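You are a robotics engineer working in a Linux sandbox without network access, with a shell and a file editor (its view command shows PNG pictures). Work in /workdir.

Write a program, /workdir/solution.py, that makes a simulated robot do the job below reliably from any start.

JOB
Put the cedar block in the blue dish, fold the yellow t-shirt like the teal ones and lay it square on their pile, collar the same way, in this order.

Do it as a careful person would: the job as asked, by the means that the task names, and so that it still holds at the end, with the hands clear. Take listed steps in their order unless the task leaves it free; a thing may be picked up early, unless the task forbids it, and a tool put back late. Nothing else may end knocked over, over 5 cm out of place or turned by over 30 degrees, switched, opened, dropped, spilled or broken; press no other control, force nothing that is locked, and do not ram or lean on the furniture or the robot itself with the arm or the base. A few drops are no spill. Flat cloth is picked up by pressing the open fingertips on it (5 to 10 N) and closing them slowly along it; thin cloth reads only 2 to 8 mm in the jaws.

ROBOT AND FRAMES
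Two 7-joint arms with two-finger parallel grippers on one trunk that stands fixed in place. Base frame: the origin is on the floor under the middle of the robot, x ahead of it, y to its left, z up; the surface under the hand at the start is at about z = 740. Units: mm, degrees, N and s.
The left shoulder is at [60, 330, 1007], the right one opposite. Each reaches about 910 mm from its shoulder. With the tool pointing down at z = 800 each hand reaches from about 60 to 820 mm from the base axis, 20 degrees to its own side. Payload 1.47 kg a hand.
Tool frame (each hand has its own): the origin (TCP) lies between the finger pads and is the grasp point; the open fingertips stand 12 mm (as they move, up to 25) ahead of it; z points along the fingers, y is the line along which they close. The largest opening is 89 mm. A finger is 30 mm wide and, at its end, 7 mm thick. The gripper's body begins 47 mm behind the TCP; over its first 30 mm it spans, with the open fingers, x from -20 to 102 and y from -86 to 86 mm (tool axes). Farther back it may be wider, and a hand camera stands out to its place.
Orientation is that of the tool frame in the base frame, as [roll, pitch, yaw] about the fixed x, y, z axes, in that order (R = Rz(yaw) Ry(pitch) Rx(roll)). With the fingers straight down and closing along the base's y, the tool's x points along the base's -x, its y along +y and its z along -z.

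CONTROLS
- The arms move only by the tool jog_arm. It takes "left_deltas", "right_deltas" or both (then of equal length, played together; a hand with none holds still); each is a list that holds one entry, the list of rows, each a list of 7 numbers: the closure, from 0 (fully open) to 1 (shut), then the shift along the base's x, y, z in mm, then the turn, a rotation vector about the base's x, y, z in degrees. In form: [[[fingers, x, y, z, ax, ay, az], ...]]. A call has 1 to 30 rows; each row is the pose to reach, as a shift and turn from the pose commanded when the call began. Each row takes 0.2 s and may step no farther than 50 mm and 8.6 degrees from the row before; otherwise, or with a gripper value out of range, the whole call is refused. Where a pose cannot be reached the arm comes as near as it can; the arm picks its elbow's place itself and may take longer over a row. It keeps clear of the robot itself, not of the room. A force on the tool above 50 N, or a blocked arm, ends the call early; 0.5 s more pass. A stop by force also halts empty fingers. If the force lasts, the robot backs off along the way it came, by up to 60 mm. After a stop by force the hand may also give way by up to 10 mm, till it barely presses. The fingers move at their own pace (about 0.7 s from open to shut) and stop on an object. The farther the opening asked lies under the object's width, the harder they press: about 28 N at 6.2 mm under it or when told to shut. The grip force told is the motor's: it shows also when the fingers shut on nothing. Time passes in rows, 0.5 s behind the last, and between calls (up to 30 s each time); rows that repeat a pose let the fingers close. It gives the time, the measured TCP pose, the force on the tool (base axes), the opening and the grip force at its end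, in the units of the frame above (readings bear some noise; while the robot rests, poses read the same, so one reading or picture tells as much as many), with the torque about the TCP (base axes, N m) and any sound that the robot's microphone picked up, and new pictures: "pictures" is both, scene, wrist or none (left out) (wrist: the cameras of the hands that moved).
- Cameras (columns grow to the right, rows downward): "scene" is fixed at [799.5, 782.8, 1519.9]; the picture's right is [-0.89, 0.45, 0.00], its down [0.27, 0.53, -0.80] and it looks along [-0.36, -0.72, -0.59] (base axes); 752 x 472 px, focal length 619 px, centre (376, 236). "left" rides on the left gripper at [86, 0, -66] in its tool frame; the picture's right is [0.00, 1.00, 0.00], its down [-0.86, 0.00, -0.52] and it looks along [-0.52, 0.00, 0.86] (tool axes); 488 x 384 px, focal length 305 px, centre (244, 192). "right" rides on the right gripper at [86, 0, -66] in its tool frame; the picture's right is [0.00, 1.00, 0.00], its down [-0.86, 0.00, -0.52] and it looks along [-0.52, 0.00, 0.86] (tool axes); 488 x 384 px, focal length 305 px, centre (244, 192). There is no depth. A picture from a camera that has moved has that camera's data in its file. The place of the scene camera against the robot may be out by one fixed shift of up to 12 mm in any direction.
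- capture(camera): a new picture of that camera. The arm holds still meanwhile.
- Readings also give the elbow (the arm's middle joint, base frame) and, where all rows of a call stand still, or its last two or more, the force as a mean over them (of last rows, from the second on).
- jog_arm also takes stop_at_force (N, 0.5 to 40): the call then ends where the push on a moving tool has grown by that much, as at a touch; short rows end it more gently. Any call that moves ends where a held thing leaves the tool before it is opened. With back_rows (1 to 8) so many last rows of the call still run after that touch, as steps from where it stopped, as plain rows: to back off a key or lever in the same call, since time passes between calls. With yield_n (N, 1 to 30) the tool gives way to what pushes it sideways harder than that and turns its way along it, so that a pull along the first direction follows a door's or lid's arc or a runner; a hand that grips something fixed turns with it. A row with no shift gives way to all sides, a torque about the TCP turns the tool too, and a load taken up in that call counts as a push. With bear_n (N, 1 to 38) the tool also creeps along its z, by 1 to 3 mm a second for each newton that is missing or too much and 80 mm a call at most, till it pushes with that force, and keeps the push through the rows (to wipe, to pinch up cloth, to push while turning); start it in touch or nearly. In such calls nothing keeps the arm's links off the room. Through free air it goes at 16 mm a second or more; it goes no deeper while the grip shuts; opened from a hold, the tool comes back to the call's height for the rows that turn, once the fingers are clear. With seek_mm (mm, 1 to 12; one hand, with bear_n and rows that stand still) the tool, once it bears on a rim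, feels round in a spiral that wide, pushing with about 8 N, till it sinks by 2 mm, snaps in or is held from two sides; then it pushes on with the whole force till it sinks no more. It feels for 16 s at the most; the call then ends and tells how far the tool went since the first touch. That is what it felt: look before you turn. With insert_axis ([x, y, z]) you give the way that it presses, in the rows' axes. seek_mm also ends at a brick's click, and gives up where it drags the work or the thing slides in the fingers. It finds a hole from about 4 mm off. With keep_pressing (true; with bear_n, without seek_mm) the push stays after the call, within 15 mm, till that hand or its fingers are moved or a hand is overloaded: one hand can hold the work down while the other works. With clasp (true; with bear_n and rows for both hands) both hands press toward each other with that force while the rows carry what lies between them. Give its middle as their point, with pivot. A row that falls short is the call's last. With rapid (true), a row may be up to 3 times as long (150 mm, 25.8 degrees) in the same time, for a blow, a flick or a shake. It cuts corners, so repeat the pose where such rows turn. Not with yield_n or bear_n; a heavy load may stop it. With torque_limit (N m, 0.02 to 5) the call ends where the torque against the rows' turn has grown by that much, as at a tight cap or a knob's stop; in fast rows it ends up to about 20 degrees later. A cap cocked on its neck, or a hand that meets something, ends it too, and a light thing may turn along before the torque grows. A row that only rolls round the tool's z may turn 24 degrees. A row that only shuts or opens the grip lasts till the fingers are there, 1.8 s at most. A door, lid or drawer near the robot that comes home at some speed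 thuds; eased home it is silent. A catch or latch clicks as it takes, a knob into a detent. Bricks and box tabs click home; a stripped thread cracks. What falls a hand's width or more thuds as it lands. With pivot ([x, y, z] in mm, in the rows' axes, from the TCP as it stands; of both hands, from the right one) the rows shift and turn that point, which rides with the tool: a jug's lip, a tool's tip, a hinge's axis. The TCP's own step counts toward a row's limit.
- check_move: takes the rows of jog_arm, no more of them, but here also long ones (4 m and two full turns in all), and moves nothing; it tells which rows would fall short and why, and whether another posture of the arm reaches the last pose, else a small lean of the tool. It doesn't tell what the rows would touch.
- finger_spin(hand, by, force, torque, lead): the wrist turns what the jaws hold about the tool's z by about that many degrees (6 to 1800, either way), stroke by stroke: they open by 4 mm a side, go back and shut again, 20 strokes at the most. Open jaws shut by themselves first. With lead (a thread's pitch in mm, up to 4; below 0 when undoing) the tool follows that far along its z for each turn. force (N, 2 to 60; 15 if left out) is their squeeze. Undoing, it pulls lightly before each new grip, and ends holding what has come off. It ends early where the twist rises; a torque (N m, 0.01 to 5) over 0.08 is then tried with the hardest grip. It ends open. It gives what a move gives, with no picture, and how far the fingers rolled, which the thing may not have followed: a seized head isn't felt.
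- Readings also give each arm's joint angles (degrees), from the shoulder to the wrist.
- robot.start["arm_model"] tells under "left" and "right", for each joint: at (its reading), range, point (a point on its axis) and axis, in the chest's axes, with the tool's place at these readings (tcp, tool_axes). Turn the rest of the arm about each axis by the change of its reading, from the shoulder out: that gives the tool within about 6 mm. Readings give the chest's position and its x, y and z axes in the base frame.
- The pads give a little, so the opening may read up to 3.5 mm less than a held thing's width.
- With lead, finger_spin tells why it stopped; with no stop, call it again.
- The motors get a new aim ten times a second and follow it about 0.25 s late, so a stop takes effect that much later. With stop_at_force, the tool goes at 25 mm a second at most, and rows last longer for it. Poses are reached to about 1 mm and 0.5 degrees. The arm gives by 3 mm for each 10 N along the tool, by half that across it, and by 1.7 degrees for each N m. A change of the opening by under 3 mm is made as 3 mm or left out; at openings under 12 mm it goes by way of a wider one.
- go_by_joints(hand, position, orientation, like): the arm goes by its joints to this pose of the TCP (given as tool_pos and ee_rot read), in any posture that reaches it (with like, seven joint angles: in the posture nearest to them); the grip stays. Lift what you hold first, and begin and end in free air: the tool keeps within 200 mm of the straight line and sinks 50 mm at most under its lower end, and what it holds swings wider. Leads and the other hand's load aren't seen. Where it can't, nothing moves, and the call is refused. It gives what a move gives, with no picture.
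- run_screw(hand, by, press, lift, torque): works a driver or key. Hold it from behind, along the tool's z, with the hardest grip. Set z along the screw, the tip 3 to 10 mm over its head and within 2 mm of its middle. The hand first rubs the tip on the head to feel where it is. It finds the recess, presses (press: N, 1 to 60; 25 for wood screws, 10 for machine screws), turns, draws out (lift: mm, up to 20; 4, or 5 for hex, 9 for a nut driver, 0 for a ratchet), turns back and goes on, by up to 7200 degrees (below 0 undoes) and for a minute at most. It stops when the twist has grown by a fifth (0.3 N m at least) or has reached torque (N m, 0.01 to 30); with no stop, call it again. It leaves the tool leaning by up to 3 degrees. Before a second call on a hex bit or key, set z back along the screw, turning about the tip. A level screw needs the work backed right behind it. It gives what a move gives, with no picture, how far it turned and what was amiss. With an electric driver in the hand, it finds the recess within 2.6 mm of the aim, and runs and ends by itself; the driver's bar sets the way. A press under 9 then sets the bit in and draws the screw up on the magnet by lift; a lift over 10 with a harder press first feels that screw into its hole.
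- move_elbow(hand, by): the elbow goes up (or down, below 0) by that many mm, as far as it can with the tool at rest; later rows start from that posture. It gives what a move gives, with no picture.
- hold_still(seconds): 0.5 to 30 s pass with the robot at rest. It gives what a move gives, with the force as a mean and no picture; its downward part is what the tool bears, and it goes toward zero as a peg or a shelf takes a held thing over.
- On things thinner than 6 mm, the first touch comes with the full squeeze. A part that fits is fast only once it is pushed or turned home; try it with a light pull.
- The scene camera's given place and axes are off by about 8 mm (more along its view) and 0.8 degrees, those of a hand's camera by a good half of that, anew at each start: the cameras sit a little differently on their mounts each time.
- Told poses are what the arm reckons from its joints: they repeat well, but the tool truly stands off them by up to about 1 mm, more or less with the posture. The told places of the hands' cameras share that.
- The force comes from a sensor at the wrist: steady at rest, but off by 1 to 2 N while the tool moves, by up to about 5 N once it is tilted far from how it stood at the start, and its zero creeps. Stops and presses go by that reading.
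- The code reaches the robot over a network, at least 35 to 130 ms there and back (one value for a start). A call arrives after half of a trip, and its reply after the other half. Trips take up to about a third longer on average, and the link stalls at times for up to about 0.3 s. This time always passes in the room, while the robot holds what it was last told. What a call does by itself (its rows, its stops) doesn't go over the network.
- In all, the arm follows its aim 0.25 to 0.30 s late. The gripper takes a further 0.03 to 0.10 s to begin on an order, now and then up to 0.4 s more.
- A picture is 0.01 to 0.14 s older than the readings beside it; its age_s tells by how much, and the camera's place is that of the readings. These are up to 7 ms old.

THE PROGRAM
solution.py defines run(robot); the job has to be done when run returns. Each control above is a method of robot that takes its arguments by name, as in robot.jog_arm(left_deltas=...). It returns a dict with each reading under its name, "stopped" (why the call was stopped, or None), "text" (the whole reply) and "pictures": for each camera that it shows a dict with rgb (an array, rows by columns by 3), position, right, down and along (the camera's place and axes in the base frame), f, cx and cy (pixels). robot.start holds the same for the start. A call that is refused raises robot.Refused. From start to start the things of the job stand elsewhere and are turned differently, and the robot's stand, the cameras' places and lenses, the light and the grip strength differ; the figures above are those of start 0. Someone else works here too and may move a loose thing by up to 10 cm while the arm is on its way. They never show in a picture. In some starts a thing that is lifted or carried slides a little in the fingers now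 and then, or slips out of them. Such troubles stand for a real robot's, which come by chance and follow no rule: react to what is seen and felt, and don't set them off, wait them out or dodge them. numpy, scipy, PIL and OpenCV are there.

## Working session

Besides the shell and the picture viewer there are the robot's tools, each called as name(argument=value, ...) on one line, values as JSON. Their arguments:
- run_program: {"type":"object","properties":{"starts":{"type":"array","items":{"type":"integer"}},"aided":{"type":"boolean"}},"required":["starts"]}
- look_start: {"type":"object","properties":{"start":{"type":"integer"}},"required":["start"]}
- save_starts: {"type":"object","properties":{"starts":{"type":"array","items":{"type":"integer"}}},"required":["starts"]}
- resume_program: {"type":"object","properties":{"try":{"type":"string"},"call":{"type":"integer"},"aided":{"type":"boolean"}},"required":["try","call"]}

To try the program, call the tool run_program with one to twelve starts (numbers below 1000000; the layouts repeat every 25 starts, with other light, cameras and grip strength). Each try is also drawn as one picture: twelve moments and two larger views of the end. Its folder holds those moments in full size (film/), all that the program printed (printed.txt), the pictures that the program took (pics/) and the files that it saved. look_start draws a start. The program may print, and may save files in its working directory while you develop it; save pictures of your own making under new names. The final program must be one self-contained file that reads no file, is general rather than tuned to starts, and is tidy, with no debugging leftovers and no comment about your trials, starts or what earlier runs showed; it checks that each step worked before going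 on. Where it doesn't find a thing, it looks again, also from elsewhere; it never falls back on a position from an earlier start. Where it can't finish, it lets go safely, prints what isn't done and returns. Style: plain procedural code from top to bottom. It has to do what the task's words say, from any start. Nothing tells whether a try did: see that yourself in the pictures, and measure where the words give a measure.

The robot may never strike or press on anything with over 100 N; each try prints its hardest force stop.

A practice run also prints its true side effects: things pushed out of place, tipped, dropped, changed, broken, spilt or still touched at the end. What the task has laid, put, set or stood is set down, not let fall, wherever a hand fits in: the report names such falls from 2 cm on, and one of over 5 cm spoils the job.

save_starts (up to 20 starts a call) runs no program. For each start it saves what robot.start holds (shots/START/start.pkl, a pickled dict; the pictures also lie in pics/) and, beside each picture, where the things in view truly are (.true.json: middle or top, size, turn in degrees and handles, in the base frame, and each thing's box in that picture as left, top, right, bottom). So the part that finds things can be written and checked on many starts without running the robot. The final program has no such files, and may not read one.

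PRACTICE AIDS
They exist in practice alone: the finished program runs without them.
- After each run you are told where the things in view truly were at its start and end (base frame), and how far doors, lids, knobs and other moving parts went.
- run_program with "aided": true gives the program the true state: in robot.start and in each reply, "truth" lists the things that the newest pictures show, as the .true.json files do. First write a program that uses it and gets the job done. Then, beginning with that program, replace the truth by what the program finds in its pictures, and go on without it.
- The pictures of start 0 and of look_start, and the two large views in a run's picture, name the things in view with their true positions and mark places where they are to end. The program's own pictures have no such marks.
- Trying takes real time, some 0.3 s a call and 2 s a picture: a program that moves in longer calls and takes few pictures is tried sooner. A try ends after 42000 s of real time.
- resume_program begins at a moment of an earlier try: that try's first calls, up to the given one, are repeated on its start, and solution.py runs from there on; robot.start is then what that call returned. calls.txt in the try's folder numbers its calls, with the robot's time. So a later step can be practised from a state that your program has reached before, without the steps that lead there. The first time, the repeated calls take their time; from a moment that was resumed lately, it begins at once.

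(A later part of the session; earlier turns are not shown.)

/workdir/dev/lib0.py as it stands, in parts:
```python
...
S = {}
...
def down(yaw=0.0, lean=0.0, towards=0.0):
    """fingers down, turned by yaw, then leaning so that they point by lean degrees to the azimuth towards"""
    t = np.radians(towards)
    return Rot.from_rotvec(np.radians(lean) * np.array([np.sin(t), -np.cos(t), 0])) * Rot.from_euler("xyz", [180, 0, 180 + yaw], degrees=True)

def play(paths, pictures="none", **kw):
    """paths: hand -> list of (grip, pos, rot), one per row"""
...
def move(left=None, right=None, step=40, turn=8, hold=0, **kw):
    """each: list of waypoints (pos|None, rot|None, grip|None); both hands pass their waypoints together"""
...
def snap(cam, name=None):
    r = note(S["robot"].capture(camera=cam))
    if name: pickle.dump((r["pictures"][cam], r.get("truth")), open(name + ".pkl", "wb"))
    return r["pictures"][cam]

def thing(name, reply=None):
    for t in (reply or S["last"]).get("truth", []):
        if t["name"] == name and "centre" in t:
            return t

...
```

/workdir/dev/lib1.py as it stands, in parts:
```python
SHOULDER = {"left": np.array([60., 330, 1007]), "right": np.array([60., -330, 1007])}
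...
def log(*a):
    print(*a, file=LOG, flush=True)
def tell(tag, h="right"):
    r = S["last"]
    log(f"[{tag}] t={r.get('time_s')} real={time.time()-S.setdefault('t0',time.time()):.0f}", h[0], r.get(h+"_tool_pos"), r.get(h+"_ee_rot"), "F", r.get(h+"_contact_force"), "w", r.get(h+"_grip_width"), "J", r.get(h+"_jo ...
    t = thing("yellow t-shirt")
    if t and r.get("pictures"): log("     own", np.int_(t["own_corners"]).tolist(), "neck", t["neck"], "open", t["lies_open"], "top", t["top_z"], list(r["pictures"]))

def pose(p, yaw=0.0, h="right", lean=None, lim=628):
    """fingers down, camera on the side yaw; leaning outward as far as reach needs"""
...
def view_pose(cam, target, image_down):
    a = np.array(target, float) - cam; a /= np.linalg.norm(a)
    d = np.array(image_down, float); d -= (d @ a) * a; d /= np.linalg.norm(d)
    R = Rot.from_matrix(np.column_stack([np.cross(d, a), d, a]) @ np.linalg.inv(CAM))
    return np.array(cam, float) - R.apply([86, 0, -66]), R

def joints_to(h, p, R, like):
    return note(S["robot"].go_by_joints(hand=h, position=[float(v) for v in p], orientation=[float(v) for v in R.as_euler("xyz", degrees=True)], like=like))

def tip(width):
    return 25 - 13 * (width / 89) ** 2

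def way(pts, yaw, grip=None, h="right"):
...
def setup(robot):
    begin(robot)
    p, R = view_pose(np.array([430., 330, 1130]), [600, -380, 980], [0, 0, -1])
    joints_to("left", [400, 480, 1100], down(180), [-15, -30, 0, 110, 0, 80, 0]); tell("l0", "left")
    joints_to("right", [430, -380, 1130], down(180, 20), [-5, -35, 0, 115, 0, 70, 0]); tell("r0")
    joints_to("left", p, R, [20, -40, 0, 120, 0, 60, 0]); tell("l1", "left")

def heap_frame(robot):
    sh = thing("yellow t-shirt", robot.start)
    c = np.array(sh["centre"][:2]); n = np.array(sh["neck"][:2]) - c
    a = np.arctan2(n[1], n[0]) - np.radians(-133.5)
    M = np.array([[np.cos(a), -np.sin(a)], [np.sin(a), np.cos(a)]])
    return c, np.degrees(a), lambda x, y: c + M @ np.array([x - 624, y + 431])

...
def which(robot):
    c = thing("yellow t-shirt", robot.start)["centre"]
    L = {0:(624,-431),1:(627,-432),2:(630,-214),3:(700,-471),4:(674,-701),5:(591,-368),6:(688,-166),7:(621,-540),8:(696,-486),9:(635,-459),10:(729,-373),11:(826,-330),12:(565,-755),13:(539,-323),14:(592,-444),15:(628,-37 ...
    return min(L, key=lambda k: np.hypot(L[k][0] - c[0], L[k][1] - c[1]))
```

```bash
cd /workdir; cat > dev/lib2.py <<'E'

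from scipy import ndimage as ndi
RES = 2.0
GX, GY = np.meshgrid(np.arange(1100, 100, -RES), np.arange(700, -1400, -RES), indexing="ij")
FRONT = {0:360,1:365,2:360,3:310,4:315,5:255,6:320,7:280,8:290,9:370,10:320,11:405,12:255,13:220,14:320,15:375,16:345,17:415,18:255,19:265,20:315,21:405,22:260,23:420,24:325}
PILEY = {0:7,1:9,2:203,3:59,4:-240,5:155,6:209,7:-143,8:-3,9:83,10:83,11:81,12:-327,13:148,14:40,15:30,16:-143,17:-96,18:57,19:34,20:75,21:172,22:22,23:-43,24:58}

def ortho(p, z=743):
    P = np.stack([GX, GY, np.full_like(GX, z)], -1) - p["position"]
    d = np.maximum(P @ p["along"], 1)
    u = p["cx"] + p["f"] * (P @ p["right"]) / d - .5
    v = p["cy"] + p["f"] * (P @ p["down"]) / d - .5
    H, W = p["rgb"].shape[:2]
    ok = (u > 1) & (u < W - 2) & (v > 1) & (v < H - 2)
    if W == 488:
        ok &= ~((v > 232) & (abs(u - 244) > 96))
    return cv2.remap(p["rgb"], u.astype("f4"), v.astype("f4"), cv2.INTER_LINEAR), ok * (1e3 / d) * np.clip(np.minimum(np.minimum(u, W - u), np.minimum(v, H - v)) / 30, .01, 1)

def mosaic(pics):
    parts = [ortho(p) for p in pics]
    best = np.argmax([w for _, w in parts], 0)
    im = np.choose(best[..., None], [i for i, _ in parts])
    im[np.max([w for _, w in parts], 0) <= 0] = 0
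    return im

def yellow(im):
    f = cv2.GaussianBlur(im.astype("f4"), (0, 0), .8) + 1
    R, G, B = f[..., 0], f[..., 1], f[..., 2]
    m = (B < .62 * R) & (B < .68 * G) & (G < .92 * R) & (G > .69 * R) & (R > 25) & (GX > S["front"] - 25) & (GX < S["front"] + 590)
    m = ndi.binary_opening(m, iterations=1)
    lab, n = ndi.label(ndi.binary_closing(m, iterations=3))
    if not n: return m
    return ndi.binary_fill_holes(lab == 1 + np.argmax(np.bincount(lab.ravel())[1:]))

def survey(name, ys, x=None, left=None):
    pics = []
    x = S["front"] + 130 if x is None else x
    for i, y in enumerate(ys):
        p, R = view_pose(np.array([min(x, 520), y, 1310.]), [S["front"] + 250, y, 740], [-1, 0, 0])
        here = S["right"][0]
        first = [(here + [0, 0, 60], None, None)] if here[2] < 900 else []
        r = move(right=first + [(p, R, 0.0)], left=left if i == 0 else None, step=50, turn=8.5, hold=1, pictures="wrist")
        pics.append(r["pictures"]["right"])
    tell(name)
    im = mosaic(pics); m = yellow(im)
    out = im[:, :, ::-1].copy()
    cv2.imwrite(name + "_raw.png", out)
    cv2.drawContours(out, cv2.findContours(m.astype("u1"), cv2.RETR_EXTERNAL, cv2.CHAIN_APPROX_NONE)[0], -1, (0, 0, 255), 1)
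    cv2.imwrite(name + ".png", out)
    return im, m

def wrist_gap(h, p, R):
    z = R.apply([0, 0, 1])
    d = np.array(p) - 247 * z - SHOULDER[h]
    along = d @ z
    return np.hypot(along, np.sqrt(max(d @ d - along ** 2, 0)) - 76)

def grasp_pose(h, p, closing):
    """closing: azimuth of the closing line"""
    d = np.array(p) - SHOULDER[h]
    az = np.degrees(np.arctan2(d[1], d[0]))
    want = (closing - 90 - az + 90) % 180 - 90
    best = None
    for off in np.arange(-90, 91, 5):
        for lean in range(0, 56, 2):
            R = down(180 + az + off, lean, az + off)
            if wrist_gap(h, p, R) < 632:
                cost = abs((off - want + 90) % 180 - 90) + 1.5 * lean
                if best is None or cost < best[0]: best = (cost, R, az + off, lean)
                break
    log("grasp pose", h, np.round(p), "closing", round(closing), "-> yaw, lean", best and best[2:])
    return best[1:]

def pinch_many(goals, force=6, rows=4, z=742):
    """goals: hand -> (xy, closing azimuth, width)"""
    ways, yaws = {}, {}
    for h, (xy, closing, width) in goals.items():
        g = 1 - width / 89
        R, yaws[h], lean = grasp_pose(h, [*xy, 765], closing)
        a = np.radians(lean)
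        tool_z = R.apply([0, 0, 1])
        p = np.array([*xy, z + 3 + 14 * np.sin(a)]) - tip(width) * tool_z
        ways[h] = [(p - 110 * tool_z, R, g), (p + [0, 0, 20], R, g), (p, R, g)]
    move(**ways, step=48)
    for h in goals:
        tell("over", h)
    for h in goals:
        g = S["grip"][h]; p, R = S[h]
        play({h: [(g, p, R)] + [(g + (1 - g) * i / rows, p, R) for i in range(1, rows + 1)] + [(1.0, p, R)]}, bear_n=force); tell("pinched", h)
    return yaws

def far_tip(m, origin, inset=20):
    P = np.column_stack([GX[m], GY[m]])
    t = P[np.argmax(np.linalg.norm(P - origin, axis=1))]
    c = P[np.linalg.norm(P - t, axis=1) < 60].mean(0)
    u = (t - c) / np.linalg.norm(t - c)
    return t - inset * u, np.degrees(np.arctan2(u[1], u[0]))

def lowest(h="right"):
    p = snap("left")
    f = cv2.GaussianBlur(p["rgb"].astype("f4"), (0, 0), .8) + 1
    R, G, B = f[..., 0], f[..., 1], f[..., 2]
    m = ndi.binary_opening((B < .62 * R) & (B < .68 * G) & (G < .92 * R) & (G > .69 * R) & (R > 22))
    lab, n = ndi.label(m)
    v, u = np.nonzero(lab == 1 + np.argmax(np.bincount(lab.ravel())[1:]))
    d = p["along"] + np.outer((u - p["cx"]) / p["f"], p["right"]) + np.outer((v - p["cy"]) / p["f"], p["down"])
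    n = S[h][0][:2] - p["position"][:2]
    t = (n @ n) / (d[:, :2] @ n)
    return (p["position"][2] + t * d[:, 2]).min()

def lay_out(yaw, a, b, top):
    a, b = np.array(a, float), np.array(b, float)
    u = (b - a) / np.linalg.norm(b - a); D = np.linalg.norm(b - a)
    p = S["right"][0]
    move(right=way([p + [0, 0, 100], [*a, top]], yaw), step=50, turn=8.5, hold=1)
    L = S["right"][0][2] - lowest(); tell("hang"); log("length", L)
    z0 = 740 + L
    run = min(D, L + 120)
    s = b - u * run
    az = np.degrees(np.arctan2(-u[1], -u[0]))
    pts = [[*(s - u * min(30, D - run)), z0 + 15], [*(s + u * 70), z0 - 45], [*(b - u * 40), 800], [*b, 772]]
    move(right=way(pts, az) + [(None, None, .45), (None, None, .45)], step=48, turn=8.5); tell("laid")
E
cat > dev/e4.py <<'E'
def run(robot):
    k = which(robot); F = S["front"] = FRONT[k]; py = PILEY[k]
    setup(robot)
    c, a, H = heap_frame(robot)
    R, yaw, lean = grasp_pose("right", [*c, 800], a + 90)
    p = np.array([*c, {2: 810, 6: 825, 13: 795, 5: 810, 10: 825, 20: 795}[k]])
    move(right=[(p + [0, 0, 110], R), (p, R), (None, None, 1.0), (None, None, 1.0), (None, None, 1.0), (None, None, 1.0)], step=50); tell("grabbed")
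    near = np.array([F + 70, py - 230]); far = np.array([min(F + 430, 760), py - 600])
    mid = near + (far - near) * .8
    lay_out(yaw, mid, near, 1170)
    im, m = survey("s1", [py - 300, py - 500])
    t, az = far_tip(m, near); log("tip", t, az)
    yaw = pinch_many({"right": (t, az + 90, 50)})["right"]
    lay_out(yaw, far, near, 1370)
    im, m = survey("s2", [py - 300, py - 500])
    t, az = far_tip(m, near); log("tip", t, az)
    t2, az2 = far_tip(m, far); log("tip", t2, az2)
    own = np.array(thing("yellow t-shirt")["own_corners"])[:, :2]
    move(right=[([450, -560, 1000], down(180))])
    joints_to("left", [400, py + 50, 1000], down(180 - 40), [30, -10, 0, 110, 0, 60, 0]); tell("l2", "left")
    yaws = pinch_many({"left": (t2, az2 + 90, 50), "right": (t, az + 90, 50)})
    yc = py - 370
    x0 = min(F + 430, 720)
    def two(x, z, s, g=None):
        pl, pr = np.array([x, yc + s / 2, z]), np.array([x, yc - s / 2, z])
        return [(pl, pose(pl, -20, "left"), g)], [(pr, pose(pr, 0, "right"), g)]
    def go(*stops, **kw):
        L, R = [], []
        for st in stops:
            l, r = two(*st); L += l; R += r
        return move(left=L, right=R, **kw)
    go((F + 200, 950, 440), (F + 250, 1180, 470), step=50, pictures="both"); tell("up"); tell("up", "left")
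    for s in (510, 540, 560, 580, 600):
        r = go((F + 250, 1180, s), hold=1, pictures="scene"); tell("stretch"); tell("stretch", "left")
        if abs(r["right_contact_force"][1] - r["left_contact_force"][1]) > 4: break
    go((x0 + 20, 1150, s), (x0 - 60, 1080, s), (F + 130, 810, s), (F + 90, 772, s), step=48, pictures="scene"); tell("laid")
    move(left=[(None, None, .45)] * 2, right=[(None, None, .45)] * 2)
    lp = S["left"][0]
    survey("s3", [yc - 130, yc + 130], left=[(lp + [0, 0, 60],), ([380, py + 200, 1000], down(180 - 20))])
E
cat dev/lib0.py dev/lib1.py dev/lib2.py dev/e4.py > solution.py
cat > dev/mock.py <<'E'
import sys, pickle, json, numpy as np, os
sys.path.insert(0,'/workdir'); os.chdir('/workdir/tmp')
from scipy.spatial.transform import Rotation as Rot
import solution
class M:
    class Refused(Exception): pass
    def __init__(s,k):
        s.start=pickle.load(open(f'/workdir/shots/{k}/start.pkl','rb'))
        s.start['truth']=json.load(open(f'/workdir/shots/{k}/pics/000_scene.true.json'))['things']
        s.st={k:v for k,v in s.start.items()}
    def rep(s):
        d=dict(s.st); sc=s.start['pictures']['scene']; d['pictures']={'left':sc,'right':sc,'scene':sc}; return d
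    def jog_arm(s,**kw):
        for h in ('left','right'):
            if h+'_deltas' in kw:
                rows=np.array(kw[h+'_deltas'][0]); assert len(rows)<=30
                pr=np.vstack([np.zeros(7),rows]); m=3 if kw.get('rapid') else 1
                assert np.linalg.norm(np.diff(pr[:,1:4],axis=0),axis=1).max()<=50*m+1e-6
                R=Rot.from_rotvec(pr[:,4:],degrees=True); assert np.degrees((R[1:]*R[:-1].inv()).magnitude()).max()<=8.6*m
                assert rows[:,0].min()>=0 and rows[:,0].max()<=1
                s.st[h+'_tool_pos']=(np.array(s.st[h+'_tool_pos'])+rows[-1,1:4]).round(1).tolist()
                s.st[h+'_ee_rot']=(R[-1]*Rot.from_euler('xyz',s.st[h+'_ee_rot'],degrees=True)).as_euler('xyz',degrees=True).round(1).tolist()
                for row,r in zip(rows,R[1:]): pass
                g=solution.wrist_gap(h,s.st[h+'_tool_pos'],Rot.from_euler('xyz',s.st[h+'_ee_rot'],degrees=True))
                if g>645: print('far',h,s.st[h+'_tool_pos'],g)
        s.st['time_s']+=len(rows)*.2+.6
        return s.rep()
    def go_by_joints(s,hand,position,orientation,like=None):
        s.st[hand+'_tool_pos']=position; s.st[hand+'_ee_rot']=orientation; return s.rep()
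    def capture(s,camera): return s.rep()
    def hold_still(s,seconds): return s.rep()
for k in sys.argv[1:]:
    m=M(int(k)); solution.run(m); print(k,m.st['time_s'])
E
python3 dev/mock.py 2 6 13 5 10 20
```

```text
< truncated: earlier output is in /tmp/bash_jobs.1000/b9331f4564ce/stdout >
ght [750.0, -391.0, 25554130.0] 25553051.231214933
far right [750.0, -391.0, 25555330.0] 25554251.231214754
far right [750.0, -391.0, 25556530.0] 25555451.23121457
far right [750.0, -391.0, 25557730.0] 25556651.23121439
far right [750.0, -391.0, 25558930.0] 25557851.231214207
far right [750.0, -391.0, 25560130.0] 25559051.231214028
far right [750.0, -391.0, 25561330.0] 25560251.231213845
far right [750.0, -391.0, 25562530.0] 25561451.231213663
far right [750.0, -391.0, 25563730.0] 25562651.231213484
far right [750.0, -391.0, 25564930.0] 25563851.231213298
far right [750.0, -391.0, 25566130.0] 25565051.23121312
far right [750.0, -391.0, 25567330.0] 25566251.231212936
far right [750.0, -391.0, 25568530.0] 25567451.231212758
far right [750.0, -391.0, 25569730.0] 25568651.231212575
far right [750.0, -391.0, 25570930.0] 25569851.231212396
far right [750.0, -391.0, 25572130.0] 25571051.231212214
far right [750.0, -391.0, 25573330.0] 25572251.23121203
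far right [750.0, -391.0, 25574530.0] 25573451.23121185
far right [750.0, -391.0, 25575730.0] 25574651.23121167
far right [750.0, -391.0, 25576930.0] 25575851.231211487
far right [750.0, -391.0, 25578130.0] 25577051.23121131
far right [750.0, -391.0, 25579330.0] 25578251.231211126
far right [750.0, -391.0, 25580530.0] 25579451.231210947
far right [750.0, -391.0, 25581730.0] 25580651.231210764
far right [750.0, -391.0, 25582930.0] 25581851.231210582
far right [750.0, -391.0, 25584130.0] 25583051.231210403
far right [750.0, -391.0, 25585330.0] 25584251.23121022
far right [750.0, -391.0, 25586530.0] 25585451.23121004
far right [750.0, -391.0, 25587730.0] 25586651.23120986
far right [750.0, -391.0, 25588930.0] 25587851.23120968
far right [750.0, -391.0, 25590130.0] 25589051.231209498
far right [750.0, -391.0, 25591330.0] 25590251.23120932
far right [750.0, -391.0, 25592530.0] 25591451.231209137
far right [750.0, -391.0, 25593730.0] 25592651.231208958
far right [750.0, -391.0, 25594930.0] 25593851.231208775
far right [750.0, -391.0, 25596130.0] 25595051.231208596
far right [750.0, -391.0, 25597330.0] 25596251.231208414
far right [750.0, -391.0, 25598530.0] 25597451.231208235
far right [750.0, -391.0, 25599730.0] 25598651.23120805
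far right [750.0, -391.0, 25600930.0] 25599851.231207866
far right [750.0, -391.0, 25602130.0] 25601051.231207687
far right [750.0, -391.0, 25603330.0] 25602251.231207505
far right [750.0, -391.0, 25604530.0] 25603451.231207322
far right [750.0, -391.0, 25605730.0] 25604651.231207144
far right [750.0, -391.0, 25606930.0] 25605851.23120696
far right [750.0, -391.0, 25608130.0] 25607051.231206786
far right [750.0, -391.0, 25609330.0] 25608251.2312066
far right [750.0, -391.0, 25610530.0] 25609451.23120642
far right [750.0, -391.0, 25611730.0] 25610651.231206242
far right [750.0, -391.0, 25612930.0] 25611851.23120606
far right [750.0, -391.0, 25614130.0] 25613051.231205877
far right [750.0, -391.0, 25615330.0] 25614251.231205698
far right [750.0, -391.0, 25616530.0] 25615451.231205516
far right [750.0, -391.0, 25617730.0] 25616651.23120534
far right [750.0, -391.0, 25618930.0] 25617851.231205158
far right [750.0, -391.0, 25620130.0] 25619051.23120498
far right [750.0, -391.0, 25621330.0] 25620251.231204797
far right [750.0, -391.0, 25622530.0] 25621451.231204618
far right [750.0, -391.0, 25623730.0] 25622651.231204435
far right [750.0, -391.0, 25624930.0] 25623851.231204256
far right [750.0, -391.0, 25626130.0] 25625051.231204074
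far right [750.0, -391.0, 25627330.0] 25626251.231203895
far right [750.0, -391.0, 25628530.0] 25627451.231203713
far right [750.0, -391.0, 25629730.0] 25628651.231203534
far right [750.0, -391.0, 25630930.0] 25629851.231203355
far right [750.0, -391.0, 25632130.0] 25631051.231203172
far right [750.0, -391.0, 25633330.0] 25632251.231202994
far right [750.0, -391.0, 25634530.0] 25633451.23120281
far right [750.0, -391.0, 25635730.0] 25634651.231202632
far right [750.0, -391.0, 25636930.0] 25635851.231202453
far right [750.0, -391.0, 25638130.0]
Still running in the background as job /tmp/bash_jobs.1000/b9331f4564ce (pid 1989).
```

```bash
kill -- -$(cat /tmp/bash_jobs.1000/b9331f4564ce/pid); rm -f /tmp/bash_jobs.1000/b9331f4564ce/stdout; cd /workdir; sed -i 's/L = S\["right"\]\[0\]\[2\] - lowest();/L = np.clip(S["right"][0][2] - lowest(), 200, 620);/' dev/lib2.py; cat dev/lib0.py dev/lib1.py dev/lib2.py dev/e4.py > solution.py; timeout 100 python3 dev/mock.py 2 6 13 5 10 20 2>&1 | tail -30
```

```text
2 62.0
6 63.59999999999999
Traceback (most recent call last):
  File "/workdir/dev/mock.py", line 33, in <module>
    m=M(int(k)); solution.run(m); print(k,m.st['time_s'])
                 ~~~~~~~~~~~~^^^
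  File "/workdir/solution.py", line 305, in run
    yaws = pinch_many({"left": (t2, az2 + 90, 50), "right": (t, az + 90, 50)})
  File "/workdir/solution.py", line 241, in pinch_many
    R, yaws[h], lean = grasp_pose(h, [*xy, 765], closing)
                       ~~~~~~~~~~^^^^^^^^^^^^^^^^^^^^^^^^
  File "/workdir/solution.py", line 234, in grasp_pose
    return best[1:]
           ~~~~^^^^
TypeError: 'NoneType' object is not subscriptable
```

run_program(starts=[2,6,13,5,10,20], aided=true)

```text
start 2: the program ran to its end; ended at 85 s after 27 calls; force stops 0; side effects: none; picture: runs/007_start2/film.png
truly, at the start (base frame, mm): cedar block middle [568.0, 208.0, 791.0], turned -46.0 degrees; blue dish top [573.0, 454.0, 744.0], turned 99.0 degrees; yellow t-shirt middle [630.0, -214.0, 775.0], its own corners (two of the hem, then the upper outer ends) [[629.0, -133.0, 742.0], [652.0, -208.0, 741.0], [532.0, -237.0, 741.0], [698.0, -149.0, 743.0]], the middle of its top edge [584.0, -310.0, 742.0], 17% lying open; folded teal t-shirt middle [565.0, 203.0, 771.0], turned -57.0 degrees; folded teal t-shirt middle [570.0, 212.0, 750.0], turned -60.0 degrees
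truly, at the end (base frame, mm): cedar block middle [568.0, 208.0, 791.0], turned -46.0 degrees; blue dish top [573.0, 454.0, 744.0], turned 99.0 degrees; yellow t-shirt middle [479.0, -119.0, 753.0], its own corners (two of the hem, then the upper outer ends) [[478.0, -172.0, 742.0], [454.0, -412.0, 756.0], [553.0, -207.0, 741.0], [462.0, 85.0, 783.0]], the middle of its top edge [525.0, 33.0, 742.0], 38% lying open; blue dish middle [573.0, 454.0, 749.0], turned -171.0 degrees; folded teal t-shirt middle [565.0, 203.0, 771.0], turned -57.0 degrees; folded teal t-shirt middle [570.0, 212.0, 750.0], turned -60.0 degrees

start 6: the program ran to its end; ended at 89 s after 28 calls; force stops 0; side effects: none; picture: runs/007_start6/film.png
truly, at the start (base frame, mm): cedar block middle [594.0, 212.0, 791.0], turned -79.0 degrees; blue dish top [579.0, 479.0, 744.0], turned 117.0 degrees; yellow t-shirt middle [688.0, -166.0, 775.0], its own corners (two of the hem, then the upper outer ends) [[695.0, -86.0, 742.0], [711.0, -162.0, 741.0], [589.0, -179.0, 741.0], [763.0, -108.0, 743.0]], the middle of its top edge [632.0, -256.0, 742.0], 17% lying open; folded teal t-shirt middle [588.0, 209.0, 771.0], turned -90.0 degrees; folded teal t-shirt middle [597.0, 213.0, 750.0], turned -92.0 degrees; blue dish middle [579.0, 479.0, 749.0], turned -153.0 degrees
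truly, at the end (base frame, mm): cedar block middle [594.0, 212.0, 791.0], turned -79.0 degrees; blue dish top [579.0, 479.0, 744.0], turned 117.0 degrees; yellow t-shirt middle [482.0, -149.0, 749.0], its own corners (two of the hem, then the upper outer ends) [[555.0, -196.0, 742.0], [393.0, -436.0, 766.0], [580.0, -255.0, 741.0], [411.0, 126.0, 741.0]], the middle of its top edge [600.0, -5.0, 751.0], 51% lying open; blue dish middle [579.0, 479.0, 749.0], turned -153.0 degrees; folded teal t-shirt middle [588.0, 209.0, 771.0], turned -90.0 degrees; folded teal t-shirt middle [597.0, 213.0, 750.0], turned -92.0 degrees

start 13: the program ran to its end; ended at 80 s after 27 calls; force stops 0; side effects: none; picture: runs/007_start13/film.png
truly, at the start (base frame, mm): cedar block middle [506.0, 148.0, 791.0], turned -103.0 degrees; blue dish top [333.0, 418.0, 744.0], turned 126.0 degrees; yellow t-shirt middle [539.0, -323.0, 775.0], its own corners (two of the hem, then the upper outer ends) [[538.0, -242.0, 742.0], [561.0, -317.0, 741.0], [441.0, -346.0, 741.0], [608.0, -258.0, 743.0]], the middle of its top edge [493.0, -418.0, 742.0], 17% lying open; folded teal t-shirt middle [500.0, 148.0, 771.0], turned -114.0 degrees; folded teal t-shirt middle [510.0, 152.0, 750.0], turned -117.0 degrees; blue dish middle [333.0, 418.0, 749.0], turned -144.0 degrees
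truly, at the end (base frame, mm): cedar block middle [506.0, 148.0, 791.0], turned -103.0 degrees; blue dish top [333.0, 418.0, 744.0], turned 126.0 degrees; yellow t-shirt middle [380.0, -245.0, 749.0], its own corners (two of the hem, then the upper outer ends) [[578.0, -37.0, 751.0], [560.0, -369.0, 743.0], [315.0, -494.0, 758.0], [361.0, -31.0, 749.0]], the middle of its top edge [202.0, -262.0, 743.0], 68% lying open; blue dish middle [333.0, 418.0, 749.0], turned -144.0 degrees; folded teal t-shirt middle [500.0, 148.0, 771.0], turned -114.0 degrees; folded teal t-shirt middle [510.0, 152.0, 750.0], turned -117.0 degrees

start 5: the program ran to its end; ended at 80 s after 27 calls; force stops 0; side effects: none; picture: runs/007_start5/film.png
truly, at the start (base frame, mm): cedar block middle [483.0, 155.0, 791.0], turned -101.0 degrees; blue dish top [425.0, 377.0, 744.0], turned 79.0 degrees; yellow t-shirt middle [591.0, -368.0, 775.0], its own corners (two of the hem, then the upper outer ends) [[616.0, -292.0, 742.0], [614.0, -370.0, 741.0], [491.0, -357.0, 741.0], [677.0, -329.0, 743.0]], the middle of its top edge [515.0, -443.0, 742.0], 17% lying open; folded teal t-shirt middle [477.0, 155.0, 771.0], turned -112.0 degrees; folded teal t-shirt middle [487.0, 158.0, 750.0], turned -114.0 degrees; blue dish middle [425.0, 377.0, 749.0], turned 169.0 degrees
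truly, at the end (base frame, mm): cedar block middle [483.0, 155.0, 791.0], turned -101.0 degrees; blue dish top [425.0, 377.0, 744.0], turned 79.0 degrees; yellow t-shirt middle [395.0, -171.0, 751.0], its own corners (two of the hem, then the upper outer ends) [[416.0, -227.0, 741.0], [346.0, -459.0, 746.0], [533.0, -273.0, 741.0], [367.0, 83.0, 769.0]], the middle of its top edge [464.0, -21.0, 742.0], 45% lying open; blue dish middle [425.0, 377.0, 749.0], turned 169.0 degrees; folded teal t-shirt middle [477.0, 155.0, 771.0], turned -112.0 degrees; folded teal t-shirt middle [487.0, 158.0, 750.0], turned -114.0 degrees

start 10: the program ran to its end; ended at 89 s after 27 calls; force stops 0; side effects: none; picture: runs/007_start10/film.png
truly, at the start (base frame, mm): cedar block middle [567.0, 83.0, 791.0], turned -101.0 degrees; blue dish top [515.0, 319.0, 744.0], turned 101.0 degrees; yellow t-shirt middle [729.0, -373.0, 775.0], its own corners (two of the hem, then the upper outer ends) [[718.0, -293.0, 742.0], [750.0, -364.0, 741.0], [635.0, -409.0, 741.0], [789.0, -300.0, 743.0]], the middle of its top edge [695.0, -474.0, 742.0], 17% lying open; folded teal t-shirt middle [561.0, 83.0, 771.0], turned -112.0 degrees; folded teal t-shirt middle [571.0, 86.0, 750.0], turned -114.0 degrees; blue dish middle [515.0, 319.0, 749.0], turned -169.0 degrees
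truly, at the end (base frame, mm): cedar block middle [567.0, 83.0, 791.0], turned -101.0 degrees; blue dish top [515.0, 319.0, 744.0], turned 101.0 degrees; yellow t-shirt middle [484.0, -291.0, 751.0], its own corners (two of the hem, then the upper outer ends) [[592.0, -344.0, 770.0], [428.0, -538.0, 752.0], [551.0, -403.0, 741.0], [426.0, -43.0, 763.0]], the middle of its top edge [596.0, -157.0, 749.0], 44% lying open; blue dish middle [515.0, 319.0, 749.0], turned -169.0 degrees; folded teal t-shirt middle [561.0, 83.0, 771.0], turned -112.0 degrees; folded teal t-shirt middle [571.0, 86.0, 750.0], turned -114.0 degrees

start 20: the program ran to its end; ended at 89 s after 27 calls; force stops 0; side effects: none; picture: runs/007_start20/film.png
truly, at the start (base frame, mm): cedar block middle [633.0, 77.0, 791.0], turned -79.0 degrees; blue dish top [433.0, 311.0, 744.0], turned 86.0 degrees; yellow t-shirt middle [676.0, -392.0, 775.0], its own corners (two of the hem, then the upper outer ends) [[672.0, -312.0, 742.0], [698.0, -385.0, 741.0], [580.0, -419.0, 741.0], [742.0, -325.0, 743.0]], the middle of its top edge [634.0, -490.0, 742.0], 17% lying open; folded teal t-shirt middle [627.0, 75.0, 771.0], turned -90.0 degrees; blue dish middle [433.0, 311.0, 749.0], turned 176.0 degrees; folded teal t-shirt middle [636.0, 78.0, 750.0], turned -93.0 degrees
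truly, at the end (base frame, mm): cedar block middle [633.0, 77.0, 791.0], turned -79.0 degrees; blue dish top [433.0, 311.0, 744.0], turned 86.0 degrees; yellow t-shirt middle [445.0, -283.0, 752.0], its own corners (two of the hem, then the upper outer ends) [[422.0, -349.0, 741.0], [402.0, -565.0, 750.0], [572.0, -369.0, 741.0], [432.0, -28.0, 747.0]], the middle of its top edge [481.0, -146.0, 742.0], 41% lying open; blue dish middle [433.0, 311.0, 749.0], turned 176.0 degrees; folded teal t-shirt middle [627.0, 75.0, 771.0], turned -90.0 degrees; folded teal t-shirt middle [636.0, 78.0, 750.0], turned -93.0 degrees
```

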